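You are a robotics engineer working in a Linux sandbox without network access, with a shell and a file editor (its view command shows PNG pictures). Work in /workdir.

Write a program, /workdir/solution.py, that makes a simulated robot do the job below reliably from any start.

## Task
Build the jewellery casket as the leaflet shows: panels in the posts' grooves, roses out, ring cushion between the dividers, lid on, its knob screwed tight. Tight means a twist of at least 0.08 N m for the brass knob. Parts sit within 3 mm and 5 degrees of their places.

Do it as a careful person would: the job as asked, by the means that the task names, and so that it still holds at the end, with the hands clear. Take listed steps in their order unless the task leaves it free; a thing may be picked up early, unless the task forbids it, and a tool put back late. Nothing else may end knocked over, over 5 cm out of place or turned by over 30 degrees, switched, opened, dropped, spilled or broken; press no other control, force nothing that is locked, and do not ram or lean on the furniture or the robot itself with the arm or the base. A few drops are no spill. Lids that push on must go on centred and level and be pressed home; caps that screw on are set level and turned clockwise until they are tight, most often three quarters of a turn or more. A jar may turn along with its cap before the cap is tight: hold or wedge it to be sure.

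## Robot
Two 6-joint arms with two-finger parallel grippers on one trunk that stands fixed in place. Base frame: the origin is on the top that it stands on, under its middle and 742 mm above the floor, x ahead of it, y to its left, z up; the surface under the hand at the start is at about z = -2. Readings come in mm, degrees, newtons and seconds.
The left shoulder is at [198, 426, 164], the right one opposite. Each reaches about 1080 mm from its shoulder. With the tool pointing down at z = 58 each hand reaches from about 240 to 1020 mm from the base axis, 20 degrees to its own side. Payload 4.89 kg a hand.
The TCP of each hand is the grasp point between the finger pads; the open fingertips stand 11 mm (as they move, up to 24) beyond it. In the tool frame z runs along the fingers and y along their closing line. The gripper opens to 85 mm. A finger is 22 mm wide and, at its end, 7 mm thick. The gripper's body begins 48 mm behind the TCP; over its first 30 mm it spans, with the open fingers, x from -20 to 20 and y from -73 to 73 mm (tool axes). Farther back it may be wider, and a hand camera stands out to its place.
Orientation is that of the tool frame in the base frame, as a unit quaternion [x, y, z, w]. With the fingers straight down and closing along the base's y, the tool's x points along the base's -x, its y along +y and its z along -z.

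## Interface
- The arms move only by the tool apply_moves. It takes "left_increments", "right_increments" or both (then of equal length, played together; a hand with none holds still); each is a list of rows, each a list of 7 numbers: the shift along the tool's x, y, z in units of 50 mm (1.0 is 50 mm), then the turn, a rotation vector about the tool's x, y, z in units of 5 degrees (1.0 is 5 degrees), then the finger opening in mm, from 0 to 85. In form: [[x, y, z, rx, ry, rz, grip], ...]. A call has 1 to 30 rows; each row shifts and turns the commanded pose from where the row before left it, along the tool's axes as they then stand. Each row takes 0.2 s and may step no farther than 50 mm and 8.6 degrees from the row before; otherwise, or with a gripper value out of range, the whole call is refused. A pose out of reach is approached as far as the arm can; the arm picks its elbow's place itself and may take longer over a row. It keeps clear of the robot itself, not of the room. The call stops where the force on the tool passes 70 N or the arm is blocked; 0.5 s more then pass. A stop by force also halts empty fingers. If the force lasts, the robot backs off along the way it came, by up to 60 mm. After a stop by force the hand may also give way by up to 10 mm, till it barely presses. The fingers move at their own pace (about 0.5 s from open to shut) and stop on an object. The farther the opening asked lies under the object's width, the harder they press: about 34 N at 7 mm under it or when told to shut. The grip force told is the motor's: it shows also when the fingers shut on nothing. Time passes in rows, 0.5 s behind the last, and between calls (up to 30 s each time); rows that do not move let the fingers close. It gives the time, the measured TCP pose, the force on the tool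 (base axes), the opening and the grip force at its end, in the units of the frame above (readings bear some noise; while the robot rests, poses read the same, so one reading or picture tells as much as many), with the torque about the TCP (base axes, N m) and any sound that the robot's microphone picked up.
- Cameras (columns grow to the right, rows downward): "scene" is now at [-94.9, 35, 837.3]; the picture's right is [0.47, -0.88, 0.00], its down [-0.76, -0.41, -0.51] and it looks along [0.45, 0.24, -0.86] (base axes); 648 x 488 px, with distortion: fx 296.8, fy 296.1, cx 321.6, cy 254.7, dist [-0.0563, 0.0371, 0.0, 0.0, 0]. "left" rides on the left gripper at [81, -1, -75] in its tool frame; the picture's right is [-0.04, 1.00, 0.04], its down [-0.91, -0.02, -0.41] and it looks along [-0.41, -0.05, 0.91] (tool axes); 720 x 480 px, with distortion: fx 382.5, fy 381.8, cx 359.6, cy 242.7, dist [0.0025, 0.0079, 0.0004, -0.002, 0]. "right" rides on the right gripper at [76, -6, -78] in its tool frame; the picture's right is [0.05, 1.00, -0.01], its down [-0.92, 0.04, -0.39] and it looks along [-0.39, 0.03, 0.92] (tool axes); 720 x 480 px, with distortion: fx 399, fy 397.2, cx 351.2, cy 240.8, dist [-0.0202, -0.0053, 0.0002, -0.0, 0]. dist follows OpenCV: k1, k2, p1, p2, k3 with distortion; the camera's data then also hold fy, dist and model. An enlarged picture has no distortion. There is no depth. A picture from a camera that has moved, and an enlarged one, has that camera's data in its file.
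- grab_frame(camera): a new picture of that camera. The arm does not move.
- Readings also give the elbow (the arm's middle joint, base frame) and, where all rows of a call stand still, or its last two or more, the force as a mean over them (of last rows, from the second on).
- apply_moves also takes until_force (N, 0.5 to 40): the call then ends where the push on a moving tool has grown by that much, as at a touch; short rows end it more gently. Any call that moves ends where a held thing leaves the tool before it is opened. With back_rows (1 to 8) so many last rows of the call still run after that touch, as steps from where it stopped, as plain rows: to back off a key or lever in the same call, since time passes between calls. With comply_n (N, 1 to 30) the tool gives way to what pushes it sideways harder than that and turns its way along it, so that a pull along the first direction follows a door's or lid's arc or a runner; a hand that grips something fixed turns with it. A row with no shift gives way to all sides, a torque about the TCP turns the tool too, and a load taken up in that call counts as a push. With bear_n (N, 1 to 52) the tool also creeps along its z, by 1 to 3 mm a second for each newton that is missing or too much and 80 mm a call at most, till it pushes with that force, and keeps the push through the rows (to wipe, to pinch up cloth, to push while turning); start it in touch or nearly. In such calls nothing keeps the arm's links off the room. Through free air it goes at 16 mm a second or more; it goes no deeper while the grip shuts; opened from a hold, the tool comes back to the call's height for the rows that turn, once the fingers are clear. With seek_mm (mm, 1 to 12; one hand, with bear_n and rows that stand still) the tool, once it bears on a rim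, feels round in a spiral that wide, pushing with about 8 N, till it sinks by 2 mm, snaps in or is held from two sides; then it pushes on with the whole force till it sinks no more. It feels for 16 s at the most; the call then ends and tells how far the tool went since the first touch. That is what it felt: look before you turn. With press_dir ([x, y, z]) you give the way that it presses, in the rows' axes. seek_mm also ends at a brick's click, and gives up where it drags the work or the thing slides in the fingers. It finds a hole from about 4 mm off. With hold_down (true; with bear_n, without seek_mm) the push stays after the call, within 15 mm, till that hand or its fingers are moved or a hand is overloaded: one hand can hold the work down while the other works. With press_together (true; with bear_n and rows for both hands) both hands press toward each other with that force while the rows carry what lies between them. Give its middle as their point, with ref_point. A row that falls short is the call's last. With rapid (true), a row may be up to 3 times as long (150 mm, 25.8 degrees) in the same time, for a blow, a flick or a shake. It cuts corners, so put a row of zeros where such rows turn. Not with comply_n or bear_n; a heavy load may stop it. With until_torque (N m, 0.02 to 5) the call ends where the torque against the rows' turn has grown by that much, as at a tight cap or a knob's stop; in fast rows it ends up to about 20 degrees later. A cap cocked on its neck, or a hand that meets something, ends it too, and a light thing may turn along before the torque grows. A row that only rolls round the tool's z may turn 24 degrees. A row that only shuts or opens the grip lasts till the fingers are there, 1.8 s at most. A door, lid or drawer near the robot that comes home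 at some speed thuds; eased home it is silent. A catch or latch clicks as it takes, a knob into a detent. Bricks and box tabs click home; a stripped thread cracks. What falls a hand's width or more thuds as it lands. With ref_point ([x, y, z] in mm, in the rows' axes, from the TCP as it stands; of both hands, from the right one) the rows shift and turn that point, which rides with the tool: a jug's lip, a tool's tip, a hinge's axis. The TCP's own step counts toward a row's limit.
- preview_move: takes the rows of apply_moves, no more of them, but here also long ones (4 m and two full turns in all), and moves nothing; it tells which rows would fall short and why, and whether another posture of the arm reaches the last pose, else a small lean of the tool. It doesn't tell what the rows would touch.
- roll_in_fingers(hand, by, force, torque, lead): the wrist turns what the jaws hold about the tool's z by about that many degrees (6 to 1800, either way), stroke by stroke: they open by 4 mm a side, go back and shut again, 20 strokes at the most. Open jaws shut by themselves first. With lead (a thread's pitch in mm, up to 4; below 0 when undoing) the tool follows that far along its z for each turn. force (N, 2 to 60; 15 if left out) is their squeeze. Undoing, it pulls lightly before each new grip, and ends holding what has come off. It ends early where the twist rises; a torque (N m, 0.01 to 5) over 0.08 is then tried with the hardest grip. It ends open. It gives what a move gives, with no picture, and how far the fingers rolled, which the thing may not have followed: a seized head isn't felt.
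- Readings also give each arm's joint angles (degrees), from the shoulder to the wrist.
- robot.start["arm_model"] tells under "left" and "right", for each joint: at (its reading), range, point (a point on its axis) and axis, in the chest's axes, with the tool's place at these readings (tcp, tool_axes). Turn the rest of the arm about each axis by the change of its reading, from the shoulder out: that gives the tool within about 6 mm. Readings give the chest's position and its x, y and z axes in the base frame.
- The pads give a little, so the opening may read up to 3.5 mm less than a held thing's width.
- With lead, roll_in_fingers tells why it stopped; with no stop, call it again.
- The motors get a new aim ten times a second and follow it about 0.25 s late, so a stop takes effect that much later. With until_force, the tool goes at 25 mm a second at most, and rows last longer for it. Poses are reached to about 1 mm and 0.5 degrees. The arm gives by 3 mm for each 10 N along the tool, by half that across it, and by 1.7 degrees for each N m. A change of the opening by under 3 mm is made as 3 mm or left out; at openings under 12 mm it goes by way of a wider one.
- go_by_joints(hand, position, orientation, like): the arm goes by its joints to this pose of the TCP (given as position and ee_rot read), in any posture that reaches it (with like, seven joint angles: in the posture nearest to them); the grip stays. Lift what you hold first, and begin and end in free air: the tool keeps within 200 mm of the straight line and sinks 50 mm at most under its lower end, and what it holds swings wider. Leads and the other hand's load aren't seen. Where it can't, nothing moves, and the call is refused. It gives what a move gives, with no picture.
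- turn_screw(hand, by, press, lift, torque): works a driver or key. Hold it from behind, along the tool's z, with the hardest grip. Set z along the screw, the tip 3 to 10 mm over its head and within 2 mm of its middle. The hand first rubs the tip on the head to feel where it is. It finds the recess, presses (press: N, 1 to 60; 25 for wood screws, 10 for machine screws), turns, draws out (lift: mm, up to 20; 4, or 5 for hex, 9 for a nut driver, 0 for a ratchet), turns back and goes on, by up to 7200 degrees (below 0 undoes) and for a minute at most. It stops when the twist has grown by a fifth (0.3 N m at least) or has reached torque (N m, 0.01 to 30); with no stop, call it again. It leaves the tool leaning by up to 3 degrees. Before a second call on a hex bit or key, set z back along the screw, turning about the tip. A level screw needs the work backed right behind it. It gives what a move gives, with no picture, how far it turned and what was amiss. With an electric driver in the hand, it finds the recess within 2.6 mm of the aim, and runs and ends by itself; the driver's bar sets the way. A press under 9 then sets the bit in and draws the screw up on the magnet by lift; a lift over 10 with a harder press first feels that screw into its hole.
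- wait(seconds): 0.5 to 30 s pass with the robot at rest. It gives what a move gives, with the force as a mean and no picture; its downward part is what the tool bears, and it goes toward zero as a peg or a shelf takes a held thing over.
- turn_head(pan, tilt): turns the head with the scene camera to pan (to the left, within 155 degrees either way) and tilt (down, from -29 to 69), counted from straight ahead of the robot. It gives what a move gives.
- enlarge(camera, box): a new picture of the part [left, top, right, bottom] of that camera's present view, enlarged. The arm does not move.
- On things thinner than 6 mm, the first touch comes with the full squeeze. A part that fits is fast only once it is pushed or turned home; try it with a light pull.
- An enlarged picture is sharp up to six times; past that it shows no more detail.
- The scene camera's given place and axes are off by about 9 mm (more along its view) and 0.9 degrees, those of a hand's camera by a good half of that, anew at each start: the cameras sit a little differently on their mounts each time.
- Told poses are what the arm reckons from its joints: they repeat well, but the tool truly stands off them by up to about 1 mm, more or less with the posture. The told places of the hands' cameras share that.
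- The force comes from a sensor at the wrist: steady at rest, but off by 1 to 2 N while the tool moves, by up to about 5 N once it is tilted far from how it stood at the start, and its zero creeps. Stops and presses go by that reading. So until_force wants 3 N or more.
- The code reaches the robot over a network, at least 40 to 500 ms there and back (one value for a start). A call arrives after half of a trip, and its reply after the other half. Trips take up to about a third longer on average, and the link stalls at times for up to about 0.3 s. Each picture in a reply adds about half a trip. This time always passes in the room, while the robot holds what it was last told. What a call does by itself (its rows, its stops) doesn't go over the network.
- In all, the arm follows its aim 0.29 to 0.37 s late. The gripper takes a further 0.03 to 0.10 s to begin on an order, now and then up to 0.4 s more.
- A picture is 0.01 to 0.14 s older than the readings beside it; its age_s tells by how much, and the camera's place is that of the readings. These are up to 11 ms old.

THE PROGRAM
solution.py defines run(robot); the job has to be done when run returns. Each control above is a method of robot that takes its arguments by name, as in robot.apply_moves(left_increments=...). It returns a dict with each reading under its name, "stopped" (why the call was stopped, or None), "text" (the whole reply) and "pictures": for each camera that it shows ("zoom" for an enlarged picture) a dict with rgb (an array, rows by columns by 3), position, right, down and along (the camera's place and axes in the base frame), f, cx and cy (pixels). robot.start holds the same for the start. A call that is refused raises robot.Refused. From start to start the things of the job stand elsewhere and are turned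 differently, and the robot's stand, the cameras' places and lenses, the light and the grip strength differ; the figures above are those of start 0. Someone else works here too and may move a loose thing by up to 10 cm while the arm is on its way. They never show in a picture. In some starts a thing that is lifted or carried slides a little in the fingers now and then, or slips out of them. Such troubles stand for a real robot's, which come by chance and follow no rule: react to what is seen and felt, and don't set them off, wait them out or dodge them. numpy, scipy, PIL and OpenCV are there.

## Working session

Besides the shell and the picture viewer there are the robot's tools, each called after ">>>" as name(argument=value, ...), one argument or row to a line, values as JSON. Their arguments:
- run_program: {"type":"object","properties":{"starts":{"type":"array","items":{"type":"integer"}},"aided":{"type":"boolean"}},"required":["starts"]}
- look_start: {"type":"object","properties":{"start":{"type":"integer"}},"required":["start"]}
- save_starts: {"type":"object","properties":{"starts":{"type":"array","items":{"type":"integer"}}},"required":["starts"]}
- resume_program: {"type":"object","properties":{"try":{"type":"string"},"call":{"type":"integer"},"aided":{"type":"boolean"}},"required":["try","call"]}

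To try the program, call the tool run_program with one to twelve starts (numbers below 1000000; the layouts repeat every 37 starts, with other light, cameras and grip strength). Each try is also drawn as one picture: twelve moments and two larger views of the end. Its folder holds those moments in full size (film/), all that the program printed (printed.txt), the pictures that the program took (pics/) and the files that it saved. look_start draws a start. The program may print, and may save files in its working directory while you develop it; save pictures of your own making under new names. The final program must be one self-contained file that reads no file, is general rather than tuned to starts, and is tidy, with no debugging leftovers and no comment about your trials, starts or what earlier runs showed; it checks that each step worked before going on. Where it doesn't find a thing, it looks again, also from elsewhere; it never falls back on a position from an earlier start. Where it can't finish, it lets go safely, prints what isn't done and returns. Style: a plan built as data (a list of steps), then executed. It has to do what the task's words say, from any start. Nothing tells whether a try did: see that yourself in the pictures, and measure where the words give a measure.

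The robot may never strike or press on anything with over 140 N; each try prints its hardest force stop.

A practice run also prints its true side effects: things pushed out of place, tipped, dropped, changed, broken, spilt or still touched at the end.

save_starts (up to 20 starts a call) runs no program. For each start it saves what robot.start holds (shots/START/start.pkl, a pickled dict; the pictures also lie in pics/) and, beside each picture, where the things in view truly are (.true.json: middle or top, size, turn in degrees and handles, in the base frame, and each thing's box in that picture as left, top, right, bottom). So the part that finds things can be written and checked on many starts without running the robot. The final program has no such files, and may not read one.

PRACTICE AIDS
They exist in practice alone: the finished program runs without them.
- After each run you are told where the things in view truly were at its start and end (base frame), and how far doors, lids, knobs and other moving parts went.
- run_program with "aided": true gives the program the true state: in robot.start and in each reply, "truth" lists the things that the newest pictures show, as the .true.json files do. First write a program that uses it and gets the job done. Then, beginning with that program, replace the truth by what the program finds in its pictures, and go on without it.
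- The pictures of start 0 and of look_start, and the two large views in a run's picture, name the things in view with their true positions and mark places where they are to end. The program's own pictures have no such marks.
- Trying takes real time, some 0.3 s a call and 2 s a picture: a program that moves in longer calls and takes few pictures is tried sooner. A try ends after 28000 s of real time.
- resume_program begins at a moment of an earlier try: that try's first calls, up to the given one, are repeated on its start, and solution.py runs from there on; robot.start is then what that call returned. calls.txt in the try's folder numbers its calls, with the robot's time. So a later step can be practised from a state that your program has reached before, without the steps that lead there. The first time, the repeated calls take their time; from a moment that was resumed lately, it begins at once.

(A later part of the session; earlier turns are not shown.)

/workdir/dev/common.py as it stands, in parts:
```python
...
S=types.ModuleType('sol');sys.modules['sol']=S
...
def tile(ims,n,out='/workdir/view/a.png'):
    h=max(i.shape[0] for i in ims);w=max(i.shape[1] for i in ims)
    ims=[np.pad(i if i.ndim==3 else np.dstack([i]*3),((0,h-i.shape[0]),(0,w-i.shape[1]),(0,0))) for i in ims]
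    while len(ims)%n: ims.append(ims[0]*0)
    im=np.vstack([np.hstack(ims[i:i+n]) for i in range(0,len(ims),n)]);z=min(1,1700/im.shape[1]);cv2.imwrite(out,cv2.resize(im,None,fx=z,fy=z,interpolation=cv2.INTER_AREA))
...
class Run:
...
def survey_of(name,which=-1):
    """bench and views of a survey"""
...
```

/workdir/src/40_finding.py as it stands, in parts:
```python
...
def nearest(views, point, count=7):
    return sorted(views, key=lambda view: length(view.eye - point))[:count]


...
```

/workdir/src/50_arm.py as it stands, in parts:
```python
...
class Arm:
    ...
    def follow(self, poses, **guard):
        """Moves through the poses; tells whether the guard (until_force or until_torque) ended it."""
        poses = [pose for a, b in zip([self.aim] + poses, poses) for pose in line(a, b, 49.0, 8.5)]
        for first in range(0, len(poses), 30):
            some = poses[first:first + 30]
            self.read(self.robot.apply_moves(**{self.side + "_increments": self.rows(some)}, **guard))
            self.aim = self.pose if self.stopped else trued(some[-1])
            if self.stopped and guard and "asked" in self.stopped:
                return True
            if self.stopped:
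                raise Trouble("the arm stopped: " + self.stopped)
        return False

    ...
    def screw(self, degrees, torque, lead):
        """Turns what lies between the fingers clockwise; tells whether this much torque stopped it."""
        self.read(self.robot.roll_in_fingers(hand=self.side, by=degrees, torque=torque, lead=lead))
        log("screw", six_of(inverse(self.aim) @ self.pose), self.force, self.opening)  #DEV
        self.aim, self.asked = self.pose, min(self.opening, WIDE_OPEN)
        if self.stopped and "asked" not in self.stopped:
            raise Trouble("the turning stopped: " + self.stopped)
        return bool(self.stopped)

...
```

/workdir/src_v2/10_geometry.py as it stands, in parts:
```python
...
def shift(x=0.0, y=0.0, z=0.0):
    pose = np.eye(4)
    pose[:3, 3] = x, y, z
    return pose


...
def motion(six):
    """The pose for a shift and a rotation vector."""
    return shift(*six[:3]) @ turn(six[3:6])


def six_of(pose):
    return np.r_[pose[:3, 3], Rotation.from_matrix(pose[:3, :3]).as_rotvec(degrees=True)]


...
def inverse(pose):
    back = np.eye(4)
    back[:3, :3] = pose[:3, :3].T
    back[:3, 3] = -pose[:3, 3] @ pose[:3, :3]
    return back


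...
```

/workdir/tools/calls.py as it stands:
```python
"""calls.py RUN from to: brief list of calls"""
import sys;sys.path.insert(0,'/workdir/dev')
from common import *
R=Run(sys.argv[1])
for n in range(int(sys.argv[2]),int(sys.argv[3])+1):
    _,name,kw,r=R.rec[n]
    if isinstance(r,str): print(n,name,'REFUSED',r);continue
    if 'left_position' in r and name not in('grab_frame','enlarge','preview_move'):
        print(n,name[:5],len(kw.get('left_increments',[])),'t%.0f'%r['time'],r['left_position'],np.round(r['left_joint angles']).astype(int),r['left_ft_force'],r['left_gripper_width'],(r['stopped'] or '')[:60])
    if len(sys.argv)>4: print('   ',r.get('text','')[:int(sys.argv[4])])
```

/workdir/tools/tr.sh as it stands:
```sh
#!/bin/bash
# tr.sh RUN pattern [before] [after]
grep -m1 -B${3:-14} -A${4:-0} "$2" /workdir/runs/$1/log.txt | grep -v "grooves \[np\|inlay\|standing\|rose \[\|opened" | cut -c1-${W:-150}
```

View /workdir/view/a.png

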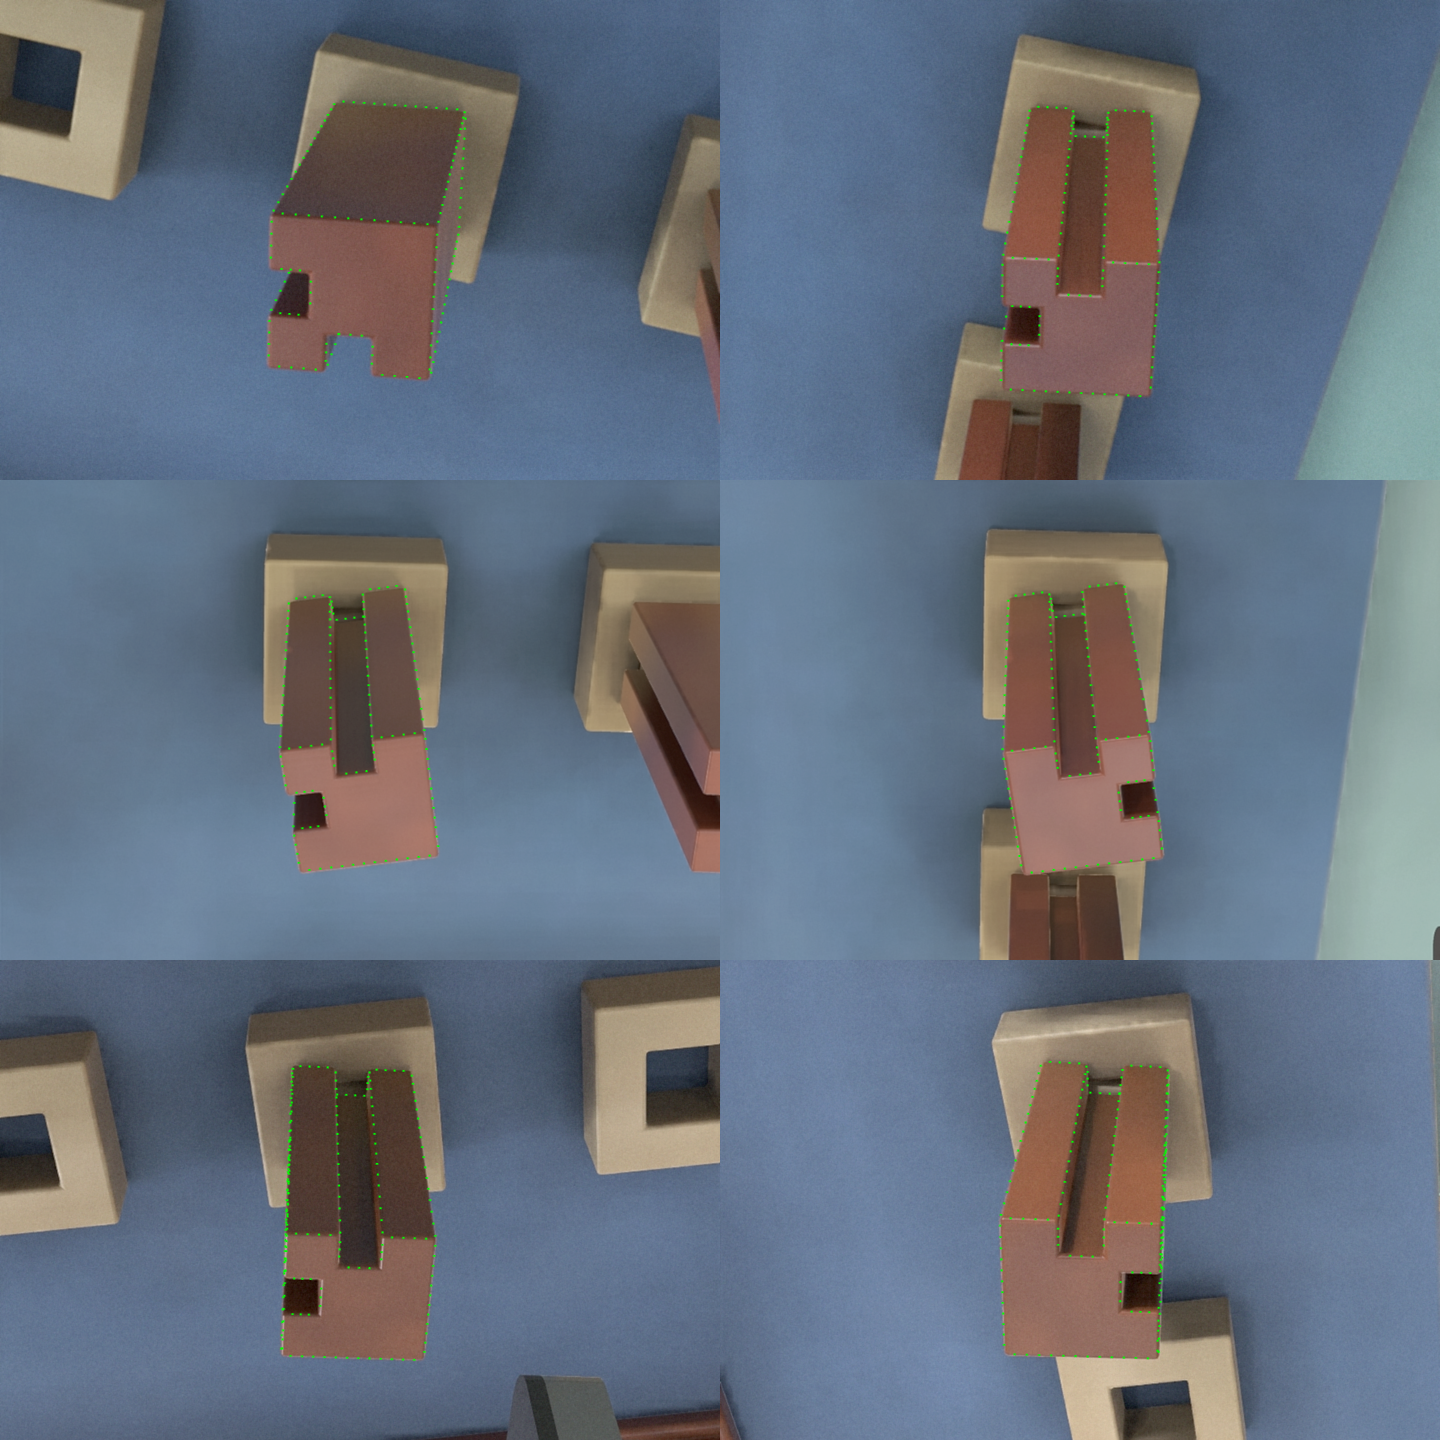

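```bash
cd /workdir && python tools/calls.py 017_start32 130 131 700; python tools/calls.py 017_start32 147 147 400;  python tools/calls.py 017_start35 186 187 400; cd dev; cat > t1.py <<'E'
from common import *
import re,collections
c=collections.Counter()
for d in sorted(glob.glob('/workdir/runs/01[3-7]*')):
    R=Run(d.split('/')[-1])
    for n,r in R.rec.items():
        if isinstance(r[3],dict) and r[1] in('apply_moves','roll_in_fingers'):
            for l in r[3]['text'].splitlines():
                k=re.sub(r'-?\d+\.?\d*','#',l)[:230]
                c[k]+=1
for k,v in c.most_common(): print(v,k)
E
python t1.py
```

```text
130 apply 14 t146 [273.8, 367.9, 63.9] [-24 -37   0 157 117  90  33] [-4.0, 0.0, 1.9] 17.6 
    time: 145.8
left_position: [273.8, 367.9, 63.9]
left_ee_rot: [-0.478, 0.878, 0.002, -0.018]
left_ft_force: [-4.0, 0.0, 1.9]
left_mean force: [-4.34, -0.08, 1.74]
left_moment: [-0.1, 0.18, -0.06]
left_gripper_width: 17.6
left_finger_force: 21.2
left_joint angles: [-23.7, -37.4, 0.0, 156.8, 117.3, 90.1, 33.4]
left_elbow: [-173.9, 310.0, 501.9]
right_position: [460.2, -419.4, 419.6]
right_ee_rot: [0.171, 0.985, -0.001, 0.0]
right_ft_force: [-0.3, 0.1, 0.0]
right_mean force: [0.0, 0.32, -0.3]
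right_moment: [0.01, -0.05, 0.01]
right_gripper_width: 85.3
right_finger_force: 0.0
right_joint angles: [-19.4, -14.3, 0.0, 91.7, 77.4, 90.1, 0.3]
right_elbow: [-37.0, -378.1, 576.0]
left joints allow a tur
131 apply 14 t150 [273.8, 368.0, 63.9] [-24 -37   0 157 117  90  34] [-4.3, 0.1, 1.4] 17.6 
    time: 149.6
left_position: [273.8, 368.0, 63.9]
left_ee_rot: [-0.479, 0.878, 0.003, -0.016]
left_ft_force: [-4.3, 0.1, 1.4]
left_mean force: [-3.67, 0.17, 1.23]
left_moment: [-0.13, 0.15, -0.16]
left_gripper_width: 17.6
left_finger_force: 20.4
left_joint angles: [-23.6, -37.4, 0.0, 156.8, 117.4, 90.2, 33.6]
left_elbow: [-173.9, 310.0, 501.9]
right_position: [460.2, -419.4, 419.6]
right_ee_rot: [0.171, 0.985, -0.001, 0.0]
right_ft_force: [-0.2, 0.4, -0.1]
right_mean force: [-0.03, 0.31, -0.29]
right_moment: [-0.02, -0.02, 0.01]
right_gripper_width: 85.3
right_finger_force: 0.0
right_joint angles: [-19.4, -14.3, 0.0, 91.7, 77.4, 90.1, 0.3]
right_elbow: [-37.0, -378.1, 576.0]
left joints allow 
147 apply 19 t202 [327.7, 54.7, 180.4] [ 36  11   0 100  85  89  -7] [0.3, -0.1, 1.4] 0.0 
    time: 201.6
left_position: [327.7, 54.7, 180.4]
left_ee_rot: [0.355, 0.907, 0.05, -0.22]
left_ft_force: [0.3, -0.1, 1.4]
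left_mean force: [-0.15, -0.8, 1.53]
left_moment: [-0.02, 0.0, 0.03]
left_gripper_width: 0.0
left_finger_force: 19.2
left_joint angles: [36.1, 11.1, 0.0, 99.8, 84.8, 89.1, -6.8]
left_elbow: [121.9, 366.0, 581.0]
right_position: [460.2, -419.4, 419.6]
right_ee_rot: [0.171, 0.985,
186 apply 14 t264 [294.3, 305.3, 72.8] [ -4 -28   0 153 126  90  45] [-1.2, 2.1, 0.1] 18.0 
    time: 264.4
left_position: [294.3, 305.3, 72.8]
left_ee_rot: [-0.416, 0.909, 0.001, 0.003]
left_ft_force: [-1.2, 2.1, 0.1]
left_mean force: [-0.94, 2.29, 0.27]
left_moment: [-0.01, -0.14, -0.02]
left_gripper_width: 18.0
left_finger_force: 32.2
left_joint angles: [-4.5, -27.6, 0.0, 152.9, 125.5, 90.3, 44.7]
left_elbow: [-135.8, 398.0, 540.9]
right_position: [459.9, -419.5, 420.0]
right_ee_rot: [0.1
187 apply 14 t268 [294.4, 305.2, 73.2] [ -4 -28   0 153 125  90  45] [-1.2, 1.4, -0.2] 18.0 
    time: 268.1
left_position: [294.4, 305.2, 73.2]
left_ee_rot: [-0.417, 0.909, 0.001, 0.003]
left_ft_force: [-1.2, 1.4, -0.2]
left_mean force: [-1.41, 2.2, -0.12]
left_moment: [-0.1, -0.11, 0.0]
left_gripper_width: 18.0
left_finger_force: 32.4
left_joint angles: [-4.5, -27.6, 0.0, 152.8, 125.4, 90.3, 44.7]
left_elbow: [-135.8, 397.1, 541.0]
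right_position: [459.9, -419.6, 420.0]
right_ee_rot: [0.169
8636 time: #
8636 left_position: [#, #, #]
8636 left_ee_rot: [#, #, #, #]
8636 left_ft_force: [#, #, #]
8636 left_moment: [#, #, #]
8636 left_gripper_width: #
8636 left_finger_force: #
8636 left_joint angles: [#, #, #, #, #, #, #]
8636 left_elbow: [#, #, #]
8636 right_position: [#, #, #]
8636 right_ee_rot: [#, #, #, #]
8636 right_ft_force: [#, #, #]
8636 right_moment: [#, #, #]
8636 right_gripper_width: #
8636 right_finger_force: #
8636 right_joint angles: [#, #, #, #, #, #, #]
8636 right_elbow: [#, #, #]
8636 chest position: [#, #, #]
8636 chest axes: [[#, #, #], [#, #, #], [#, #, #]]
8636 head pan, tilt: [#, #]
8535 left joints allow a turn about the tool's z of: [#, #]
5741 left_mean force: [#, #, #]
5741 right_mean force: [#, #, #]
441 stopped in row # (left hand): the force on the tool changed by as much as was asked; the commanded pose now lies on the row's line, as far along as the tool got
68 fingers rolled: #
68 strokes: #
33 right joints allow a turn about the tool's z of: [#, #]
29 stops so far: #, the hardest at # N
17 stopped in row # (left hand): the torque grew by the amount asked; the commanded pose is now the measured one
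12 stopped: the twist at the wrist rose to the torque asked for
6 stopped in row # (left hand): the held thing left the tool; the commanded pose is now the measured one
6 stopped in row # (left hand): the force on the tool passed its limit at # N (the readings are from after the stop); the commanded pose is now the measured one
3 left hand out of reach, approached as far as the arm can: row # (row #: joint # at its end (# is at the shoulder); short by # mm and # degrees)
1 stopped: the grip shut on nothing
1 heard: thud
```

```bash
cd /workdir/dev; cat > t1.py <<'E'
from common import *
from scipy.spatial.transform import Rotation
def pose(r):
    T=S.shift(*r['left_position']);T[:3,:3]=Rotation.from_quat(r['left_ee_rot']).as_matrix();return T
for name,a,b in (('017_start32',126,152),('017_start35',182,204),('017_start30',191,200)):
    R=Run(name);C=pose(R.rec[a][3])
    for n in range(a+1,b):
        _,nm,kw,r=R.rec[n]
        if nm!='apply_moves': continue
        for row in kw['left_increments']: C=C@S.motion(np.array(row[:6])*(50,50,50,5,5,5))
        M=pose(r)
        print(n,len(kw['left_increments']),(M-C)[:3,3],S.six_of(M@S.inverse(C))[3:],r['left_ft_force'],r['left_finger_force'],bool(r['stopped']),r['left_joint angles'])
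        if r['stopped']: C=M
    print()
print(np.array(R.rec[195][2]['left_increments']).round(4).tolist())
E
python t1.py
```

```text
127 13 [ 0.1   0.01 -0.35] [0.21 0.   0.17] [-0.1, 0.0, 0.2] 0.1 False [-23.5, -39.9, 0.0, 158.0, 118.3, 90.3, 34.1]
128 3 [-0.    0.01 -0.35] [0.21 0.   0.01] [-0.7, 0.6, 0.9] 20.5 False [-23.5, -40.0, 0.0, 158.0, 118.3, 90.3, 34.0]
129 11 [ -0.    -0.05 -16.25] [0.21 0.   0.01] [-0.4, 0.0, 0.4] 20.4 True [-23.5, -40.0, 0.0, 158.0, 118.3, 90.3, 34.0]
130 14 [ 1.5  0.4 -2.4] [-1.1   2.01 -0.35] [-4.0, 0.0, 1.9] 21.2 False [-23.7, -37.4, 0.0, 156.8, 117.3, 90.1, 33.4]
131 14 [ 1.5  0.5 -2.8] [-0.89  1.86 -0.25] [-4.3, 0.1, 1.4] 20.4 False [-23.6, -37.4, 0.0, 156.8, 117.4, 90.2, 33.6]
132 14 [ 1.6  0.7 -3. ] [-1.2   1.95 -0.25] [-3.5, -0.3, 0.6] 20.0 False [-23.9, -37.4, 0.0, 156.8, 117.3, 90.0, 33.3]
133 14 [ 1.5  0.7 -3. ] [-1.09  1.75 -0.2 ] [-2.3, 0.7, 0.7] 20.4 False [-23.9, -37.7, 0.0, 156.9, 117.5, 90.0, 33.4]
134 14 [ 1.5  0.9 -3.3] [-1.2   1.95 -0.25] [-4.1, -0.3, 1.5] 20.7 False [-24.1, -37.3, 0.0, 156.9, 117.4, 89.9, 33.1]
135 14 [ 1.6  1.  -3.6] [-1.21  2.21 -0.25] [-4.7, -0.1, 4.4] 20.9 False [-24.0, -36.8, 0.0, 156.8, 117.7, 90.0, 33.2]
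136 14 [ 2.   1.1 -3.4] [-1.38  2.51 -0.2 ] [-5.0, -0.2, 4.0] 20.3 False [-24.0, -36.4, 0.0, 156.8, 117.8, 90.0, 33.3]
137 14 [ 2.4  1.1 -3.8] [-1.13  2.78 -0.35] [-7.1, 3.1, 7.4] 21.1 False [-23.5, -35.5, 0.0, 156.7, 118.3, 90.3, 33.7]
138 14 [ 2.8  1.4 -3.7] [-1.3   3.08 -0.35] [-6.2, 2.6, 7.8] 21.2 False [-23.6, -34.9, 0.0, 156.6, 118.4, 90.2, 33.5]
139 14 [ 2.9  1.3 -3.9] [-1.14  3.04 -0.45] [-3.7, 3.4, 6.9] 20.8 False [-23.4, -34.8, 0.0, 156.8, 118.9, 90.3, 33.6]
140 14 [ 3.4  1.6 -4.2] [-1.36  3.44 -0.35] [-6.2, 3.7, 10.1] 20.4 False [-23.5, -34.0, 0.0, 156.7, 119.2, 90.3, 33.7]
141 14 [ 3.8  1.4 -4.4] [-1.47  3.64 -0.45] [-7.6, 3.4, 10.7] 21.4 False [-23.4, -33.4, 0.0, 156.7, 119.6, 90.4, 33.7]
142 14 [ 3.9  1.5 -4.3] [-1.74  3.89 -0.45] [-6.9, 3.7, 10.2] 20.9 False [-23.5, -32.8, 0.0, 156.7, 119.9, 90.2, 33.5]
143 14 [ 3.9  1.8 -4.6] [-1.75  4.14 -0.45] [-5.4, 4.0, 10.4] 21.2 False [-23.5, -32.1, 0.0, 156.8, 120.3, 90.3, 33.5]
144 3 [ 3.8  1.9 -4.6] [-1.79  3.98 -0.6 ] [0.1, 0.2, 0.1] 0.1 False [-23.6, -32.3, 0.0, 156.8, 120.3, 90.2, 33.2]
145 8 [ 7.4  1.7 -7.4] [-1.79  3.98 -0.19] [0.1, 0.4, 0.8] 0.0 False [-23.3, -37.6, 0.0, 151.3, 109.4, 90.1, 34.0]
147 19 [12.61  4.07 -1.84] [-1.57  3.87  0.13] [0.3, -0.1, 1.4] 19.2 False [36.1, 11.1, 0.0, 99.8, 84.8, 89.1, -6.8]
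149 6 [12.89  3.97 -3.14] [-1.55  3.87  0.24] [0.2, -0.8, 1.9] 19.9 False [31.0, 5.3, 0.0, 106.7, 86.0, 91.4, -11.4]
151 5 [12.55  4.52 -2.14] [-1.55  3.87  0.24] [0.9, -0.1, 1.4] 19.1 False [33.6, 8.1, 0.0, 103.3, 85.4, 90.2, -9.0]

183 3 [-0.1  0.3  0. ] [-0.31 -0.14  0.  ] [-1.4, 1.8, 0.6] 31.9 False [-5.1, -26.9, 0.0, 153.2, 126.2, 89.8, 44.1]
184 11 [ -0.14   0.49 -13.8 ] [-0.57 -0.13  0.  ] [-2.2, 0.8, 2.6] 31.7 True [-5.3, -27.4, 0.0, 153.0, 125.5, 89.7, 43.9]
185 14 [-0.6 -0.5 -2. ] [ 0.6  -0.48  0.  ] [-1.9, 2.5, -0.2] 32.0 False [-4.3, -27.5, 0.0, 153.0, 125.9, 90.4, 44.8]
186 14 [-0.1 -0.3 -1.9] [ 0.4  -0.32  0.  ] [-1.2, 2.1, 0.1] 32.2 False [-4.5, -27.6, 0.0, 152.9, 125.5, 90.3, 44.7]
187 14 [-0.  -0.4 -2.4] [ 0.4  -0.32  0.1 ] [-1.2, 1.4, -0.2] 32.4 False [-4.5, -27.6, 0.0, 152.8, 125.4, 90.3, 44.7]
188 14 [-0.  -0.3 -2.8] [ 0.35 -0.22  0.1 ] [-2.5, 2.3, 0.2] 31.9 False [-4.6, -27.6, 0.0, 152.8, 125.3, 90.2, 44.7]
189 14 [-0.1 -0.4 -2.7] [ 0.55 -0.38  0.1 ] [-1.7, 1.8, -0.1] 32.1 False [-4.4, -27.7, 0.0, 152.8, 125.5, 90.4, 44.8]
190 14 [-0.  -0.4 -3.2] [ 0.5  -0.27  0.  ] [-1.1, 2.4, -0.2] 32.1 False [-4.4, -27.5, 0.0, 152.8, 125.5, 90.4, 44.8]
191 14 [ 0.2 -0.4 -3.2] [ 0.46  0.09 -0.  ] [-1.2, 1.6, 0.2] 32.3 False [-4.4, -27.2, 0.0, 152.7, 125.4, 90.4, 44.8]
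192 14 [-0.1 -0.2 -3.7] [ 0.46 -0.17  0.  ] [-0.8, 1.9, 0.2] 31.7 False [-4.5, -27.2, 0.0, 152.9, 125.8, 90.3, 44.7]
193 14 [-0.  -0.3 -3.9] [ 0.71 -0.18 -0.  ] [-0.3, 2.0, 0.2] 32.1 False [-4.2, -26.8, 0.0, 152.9, 126.2, 90.5, 44.9]
194 14 [-0.2 -0.2 -3.9] [ 0.5  -0.27  0.  ] [0.1, 2.1, -0.3] 32.0 False [-4.5, -26.9, 0.0, 153.2, 126.5, 90.4, 44.8]
195 14 [-0.1 -0.2 -3.2] [ 0.66 -0.33  0.  ] [-2.3, 0.4, 5.6] 31.3 False [-4.4, -26.8, 0.0, 153.3, 126.8, 90.5, 44.8]
196 14 [ 0.4 -0.1 -3.3] [ 0.61 -0.23 -0.05] [-3.2, 0.4, 6.7] 32.0 False [-4.3, -26.6, 0.0, 153.2, 126.8, 90.5, 44.8]
197 14 [ 0.5 -0.1 -3.2] [ 0.61 -0.23 -0.05] [-3.3, 1.4, 6.8] 31.7 False [-4.4, -26.5, 0.0, 153.2, 126.9, 90.5, 44.7]
198 14 [ 0.3  0.  -3.3] [ 0.5  -0.27 -0.05] [-3.6, 0.5, 6.7] 31.8 False [-4.5, -26.5, 0.0, 153.4, 127.1, 90.4, 44.6]
199 3 [ 0.2  0.  -3.3] [ 0.65 -0.33 -0.05] [-1.1, 0.6, -0.1] 0.0 False [-4.5, -26.6, 0.0, 153.4, 127.1, 90.4, 44.6]
200 8 [-0.3  0.  -5.8] [ 0.65 -0.33 -0.05] [-0.9, 0.8, -0.5] 0.0 False [-4.5, -32.8, 0.0, 148.4, 115.9, 90.4, 44.7]
202 18 [ 0.04 -0.46 -7.2 ] [ 0.28 -0.02  0.02] [-0.9, 0.0, 0.5] 31.6 False [42.6, 17.2, 0.0, 92.8, 86.0, 93.5, -7.1]

192 3 [-0.2  0.3  0.1] [0.22 0.08 0.  ] [-0.7, 2.0, 0.1] 32.4 False [-25.7, -18.3, 0.0, 150.4, 132.2, 90.2, 14.1]
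193 11 [ -0.18   0.54 -13.4 ] [-0.    0.    0.11] [-0.3, 0.7, 0.3] 31.8 True [-26.0, -18.9, 0.0, 150.2, 131.4, 90.0, 13.9]
194 14 [-0.2 -0.1  0. ] [ 0.19 -0.18 -0.  ] [-1.1, 1.5, -0.8] 32.4 False [-25.7, -19.5, 0.0, 150.0, 130.9, 90.2, 14.1]
195 14 [-0.2 -0.3  0.4] [ 0.15 -0.07  0.11] [-0.1, 2.3, -0.5] 32.1 False [-25.5, -19.9, 0.0, 149.6, 130.0, 90.4, 14.4]
196 14 [-0.3 -1.2  0.2] [ 0.01 -0.36  0.11] [0.2, -0.5, -0.3] 31.8 False [-25.7, -20.7, 0.0, 149.6, 129.3, 90.0, 14.2]
197 14 [-0.2 -0.7  0. ] [ 0.19 -0.18  0.11] [0.4, 0.2, 0.0] 31.9 False [-25.5, -21.0, 0.0, 149.1, 128.6, 90.3, 14.4]
198 3 [-0.2 -0.7  0. ] [ 0.19 -0.18  0.11] [0.4, 0.1, -0.2] 31.9 False [-25.5, -21.0, 0.0, 149.1, 128.6, 90.3, 14.4]
199 14 [-0.51 -0.91  0.4 ] [ 0.19 -0.18  0.11] [0.0, 0.4, -1.1] 32.1 False [-25.5, -25.9, 0.0, 145.3, 119.8, 90.3, 14.4]

[[-0.0333, 0.0443, -0.0546, 0.4, 0.3, -0.0008, 8.6309], [0.0, -0.0, 0.0, -0.0, 0.0, -0.0, 8.6309], [0.0331, -0.0441, 0.001, -0.4, -0.3, 0.0008, 8.6309], [0.0331, -0.0441, 0.001, -0.4, -0.3, 0.0008, 8.6309], [0.0, 0.0, -0.0, 0.0, 0.0, -0.0, 8.6309], [-0.0331, 0.0441, 0.0014, 0.4, 0.3, -0.0008, 8.6309], [-0.0331, 0.0441, 0.0014, 0.4, 0.3, -0.0008, 8.6309], [0.0, 0.0, -0.0, -0.0, -0.0, -0.0, 8.6309], [0.0331, -0.0441, 0.001, -0.4, -0.3, 0.0008, 8.6309], [0.0331, -0.0441, 0.001, -0.4, -0.3, 0.0008, 8.6309], [0.0, 0.0, -0.0, 0.0, 0.0, -0.0, 8.6309], [-0.0331, 0.0441, 0.0014, 0.4, 0.3, -0.0008, 8.6309], [0.0, 0.0, 0.0, -0.0, -0.0, -0.0, 8.6309], [0.0, 0.0, 0.0, 0.0, -0.0, 0.0, 8.6309]]
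```

```bash
cd /workdir; tools/tr.sh 017_start29 "did not close" 8 0; grep "standing knob" runs/017_start29/log.txt | head -5;  tools/tr.sh 017_start21 "jams" 12 0; grep -B7 "left the tool" runs/017_start21/log.txt | cut -c1-150| head -9; cd dev; cat > t1.py <<'E'
from common import *
ims=[]
for r,w,pt in (('017_start17',1,(682,401,20)),('017_start29',-1,(157,184,13)),('017_start21',-1,(293,134,54)),('017_start31',-1,(354,156,48))):
    R,B,views=survey_of(r,w)
    ims+=[v.rgb[:,:,::-1] for v in S.nearest(views,np.array(pt),3)[::2]]
tile(ims,2)
E
python t1.py
```

```text
[757 960] MOVE knob (138.4 124.8 0.5 yaw -134.7 tilt 0.5) pitch 0 cost 1.1 (399.9 284.1 72.6 yaw -69.5 tilt 0.0) True
[763 968] measure lid 0.83 0.81 [-0.15 -0.24 -0.07 -0.04 -0.25 -0.14] (399.9 285.1 58.9 yaw -129.2 tilt 0.4)
[763 968] fitting -0.788 0.519 0.282 [-0.84 -0.84 -0.73 -0.73  0.57  0.46  0.46  0.57]
[771 976] measure knob 0.60 0.38 [-0.91  0.03  0.1  -0.   -0.   -0.65] (139.0 125.4 0.2 yaw -135.4 tilt 0.0)
[771 976] measure knob 0.83 0.83 [ 0.51  0.58  0.07 -0.01  0.01  0.  ] (139.1 124.7 0.3 yaw -135.4 tilt 0.0)
[773 980] settle 1 0.11 [ 0.07 -0.04  0.33  0.07  0.08  0.32]
[774 983] feel 31.0 of 31.7 False 4.0 [ 0.2 -0.5  0. ] [-0.01  0.05 -0.  ] [ 0.14 -0.33  0.15 -0.19]
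[775 984] gripped 14.0 [ 0.4 -0.2  0.2] [ 0.24 -0.31 -0.67 -0.03 -0.43 -0.19]
[775 984] TROUBLE the fingers did not close on the knob
[100 107] standing knob match 0.68 fit 0.70 cover 1.00 (138.4 124.8 0.5 yaw -134.7 tilt 0.5)
[822 1025] standing knob match 0.59 fit 0.37 cover 1.00 (158.7 187.3 -1.8 yaw -120.4 tilt 0.1)
[867 1063] standing knob match 0.52 fit 0.38 cover 0.96 (159.9 190.4 -2.5 yaw -116.6 tilt 0.1)
[867 1063] standing knob match 0.27 fit 0.24 cover 0.80 (161.1 179.5 -1.7 yaw -119.4 tilt 0.1)
[912 1102] standing knob match 0.57 fit 0.37 cover 0.90 (158.1 186.1 -2.6 yaw -124.9 tilt 0.2)
[553 830] measure divider 0.92 0.92 [ 0.28 -0.11 -0.    0.07 -0.02 -0.03] (410.9 494.3 3.7 yaw -133.9 tilt 0.0)
[556 836] settle 2 0.41 [ 0.29 -0.01 -0.22  0.1  -0.05  0.21]
[557 840] feel 32.9 of 32.2 False 4.0 [-0.2  0.4  0.8] [ 0.08  0.07 -0.01] [-0.28 -0.02 -0.01 -0.3 ]
[558 841] gripped 3.6 [-0.3  0.   1.6] [-0.2  -0.09  0.48 -0.08  0.37 -0.3 ]
[559 844] feel -16.2 of -16.0 False 5.0 [ 0.1 -0.2  0.3] [-0.01  0.01  0.04] [0.14 0.   0.   0.  ]
[561 844] measure divider 0.83 0.83 [ 3.12  0.68 -0.    0.    0.   -0.  ] (409.1 491.6 19.8 yaw -133.6 tilt 0.1)
[561 844] hold [ 3.32 -0.68 -0.45  0.   -0.37  0.  ] loose 0.93 [ 2.34 -0.46  4.11  0.27 -0.94  0.07]
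[567 859] settle 4 0.82 [-0.38  0.12  0.45  0.06  0.11  0.15]
[568 862] feel 7.5 of 42.6 True 3.0 [-0.1  0.5  1.8] [ 0.08 -0.13  0.  ] [ 0.04  0.61 -0.04  0.15]
[569 863] feel 0.0 of 35.1 True 3.5 [0.3 0.2 1.6] [ 0.05 -0.06  0.  ] [-0.38  0.6  -0.04  0.15]
[570 865] feel -0.1 of 35.1 True 4.5 [-0.1  0.6  1.7] [ 0.01 -0.13 -0.  ] [ 0.34  0.05 -0.11  0.04]
[571 866] feel 0.1 of 35.2 True 6.0 [0.2 0.2 2.4] [ 0.02 -0.09  0.01] [-0.52  0.32 -0.04  0.15]
[571 866] TROUBLE the divider jams on its way down
[800 1202] measure lid 0.97 0.97 [ 0.05 -0.02 -0.02  0.15 -0.05 -0.  ] (231.8 79.5 11.9 yaw -51.2 tilt 0.1)
[802 1206] settle 1 0.89 [-0.62  0.07  0.15 -0.14 -0.09 -0.07]
[803 1210] feel 31.5 of 31.9 False 4.0 [0.3 0.3 0.3] [ 0.04 -0.03 -0.01] [ 0.93 -0.1   0.07 -0.07]
[804 1212] gripped 4.4 [0.4 1.  0.6] [ 0.99 -0.18 -0.35  0.21  0.12 -0.07]
[805 1215] feel -16.6 of -16.0 False 5.0 [ 0.6  0.1 -0.5] [0.09 0.02 0.01] [ 0.58  0.08  0.05 -0.  ]
[806 1215] measure lid 0.97 0.97 [-0.31 -0.06  0.1   0.2   0.2   0.03] (231.3 79.8 28.2 yaw -51.2 tilt 0.1)
[806 1215] hold [-0.82 -0.19  0.26 -0.2   0.08 -0.03] loose 0.98 [-0.73 -0.15  0.07 -0.1  -0.11 -0.01]
[808 1220] STOPPED stopped in row 19 (left hand): the held thing left the tool; the commanded pose is now the measured one
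[808 1220] TROUBLE the arm stopped: stopped in row 19 (left hand): the held thing left the tool; the commanded pose is now the measured one
```

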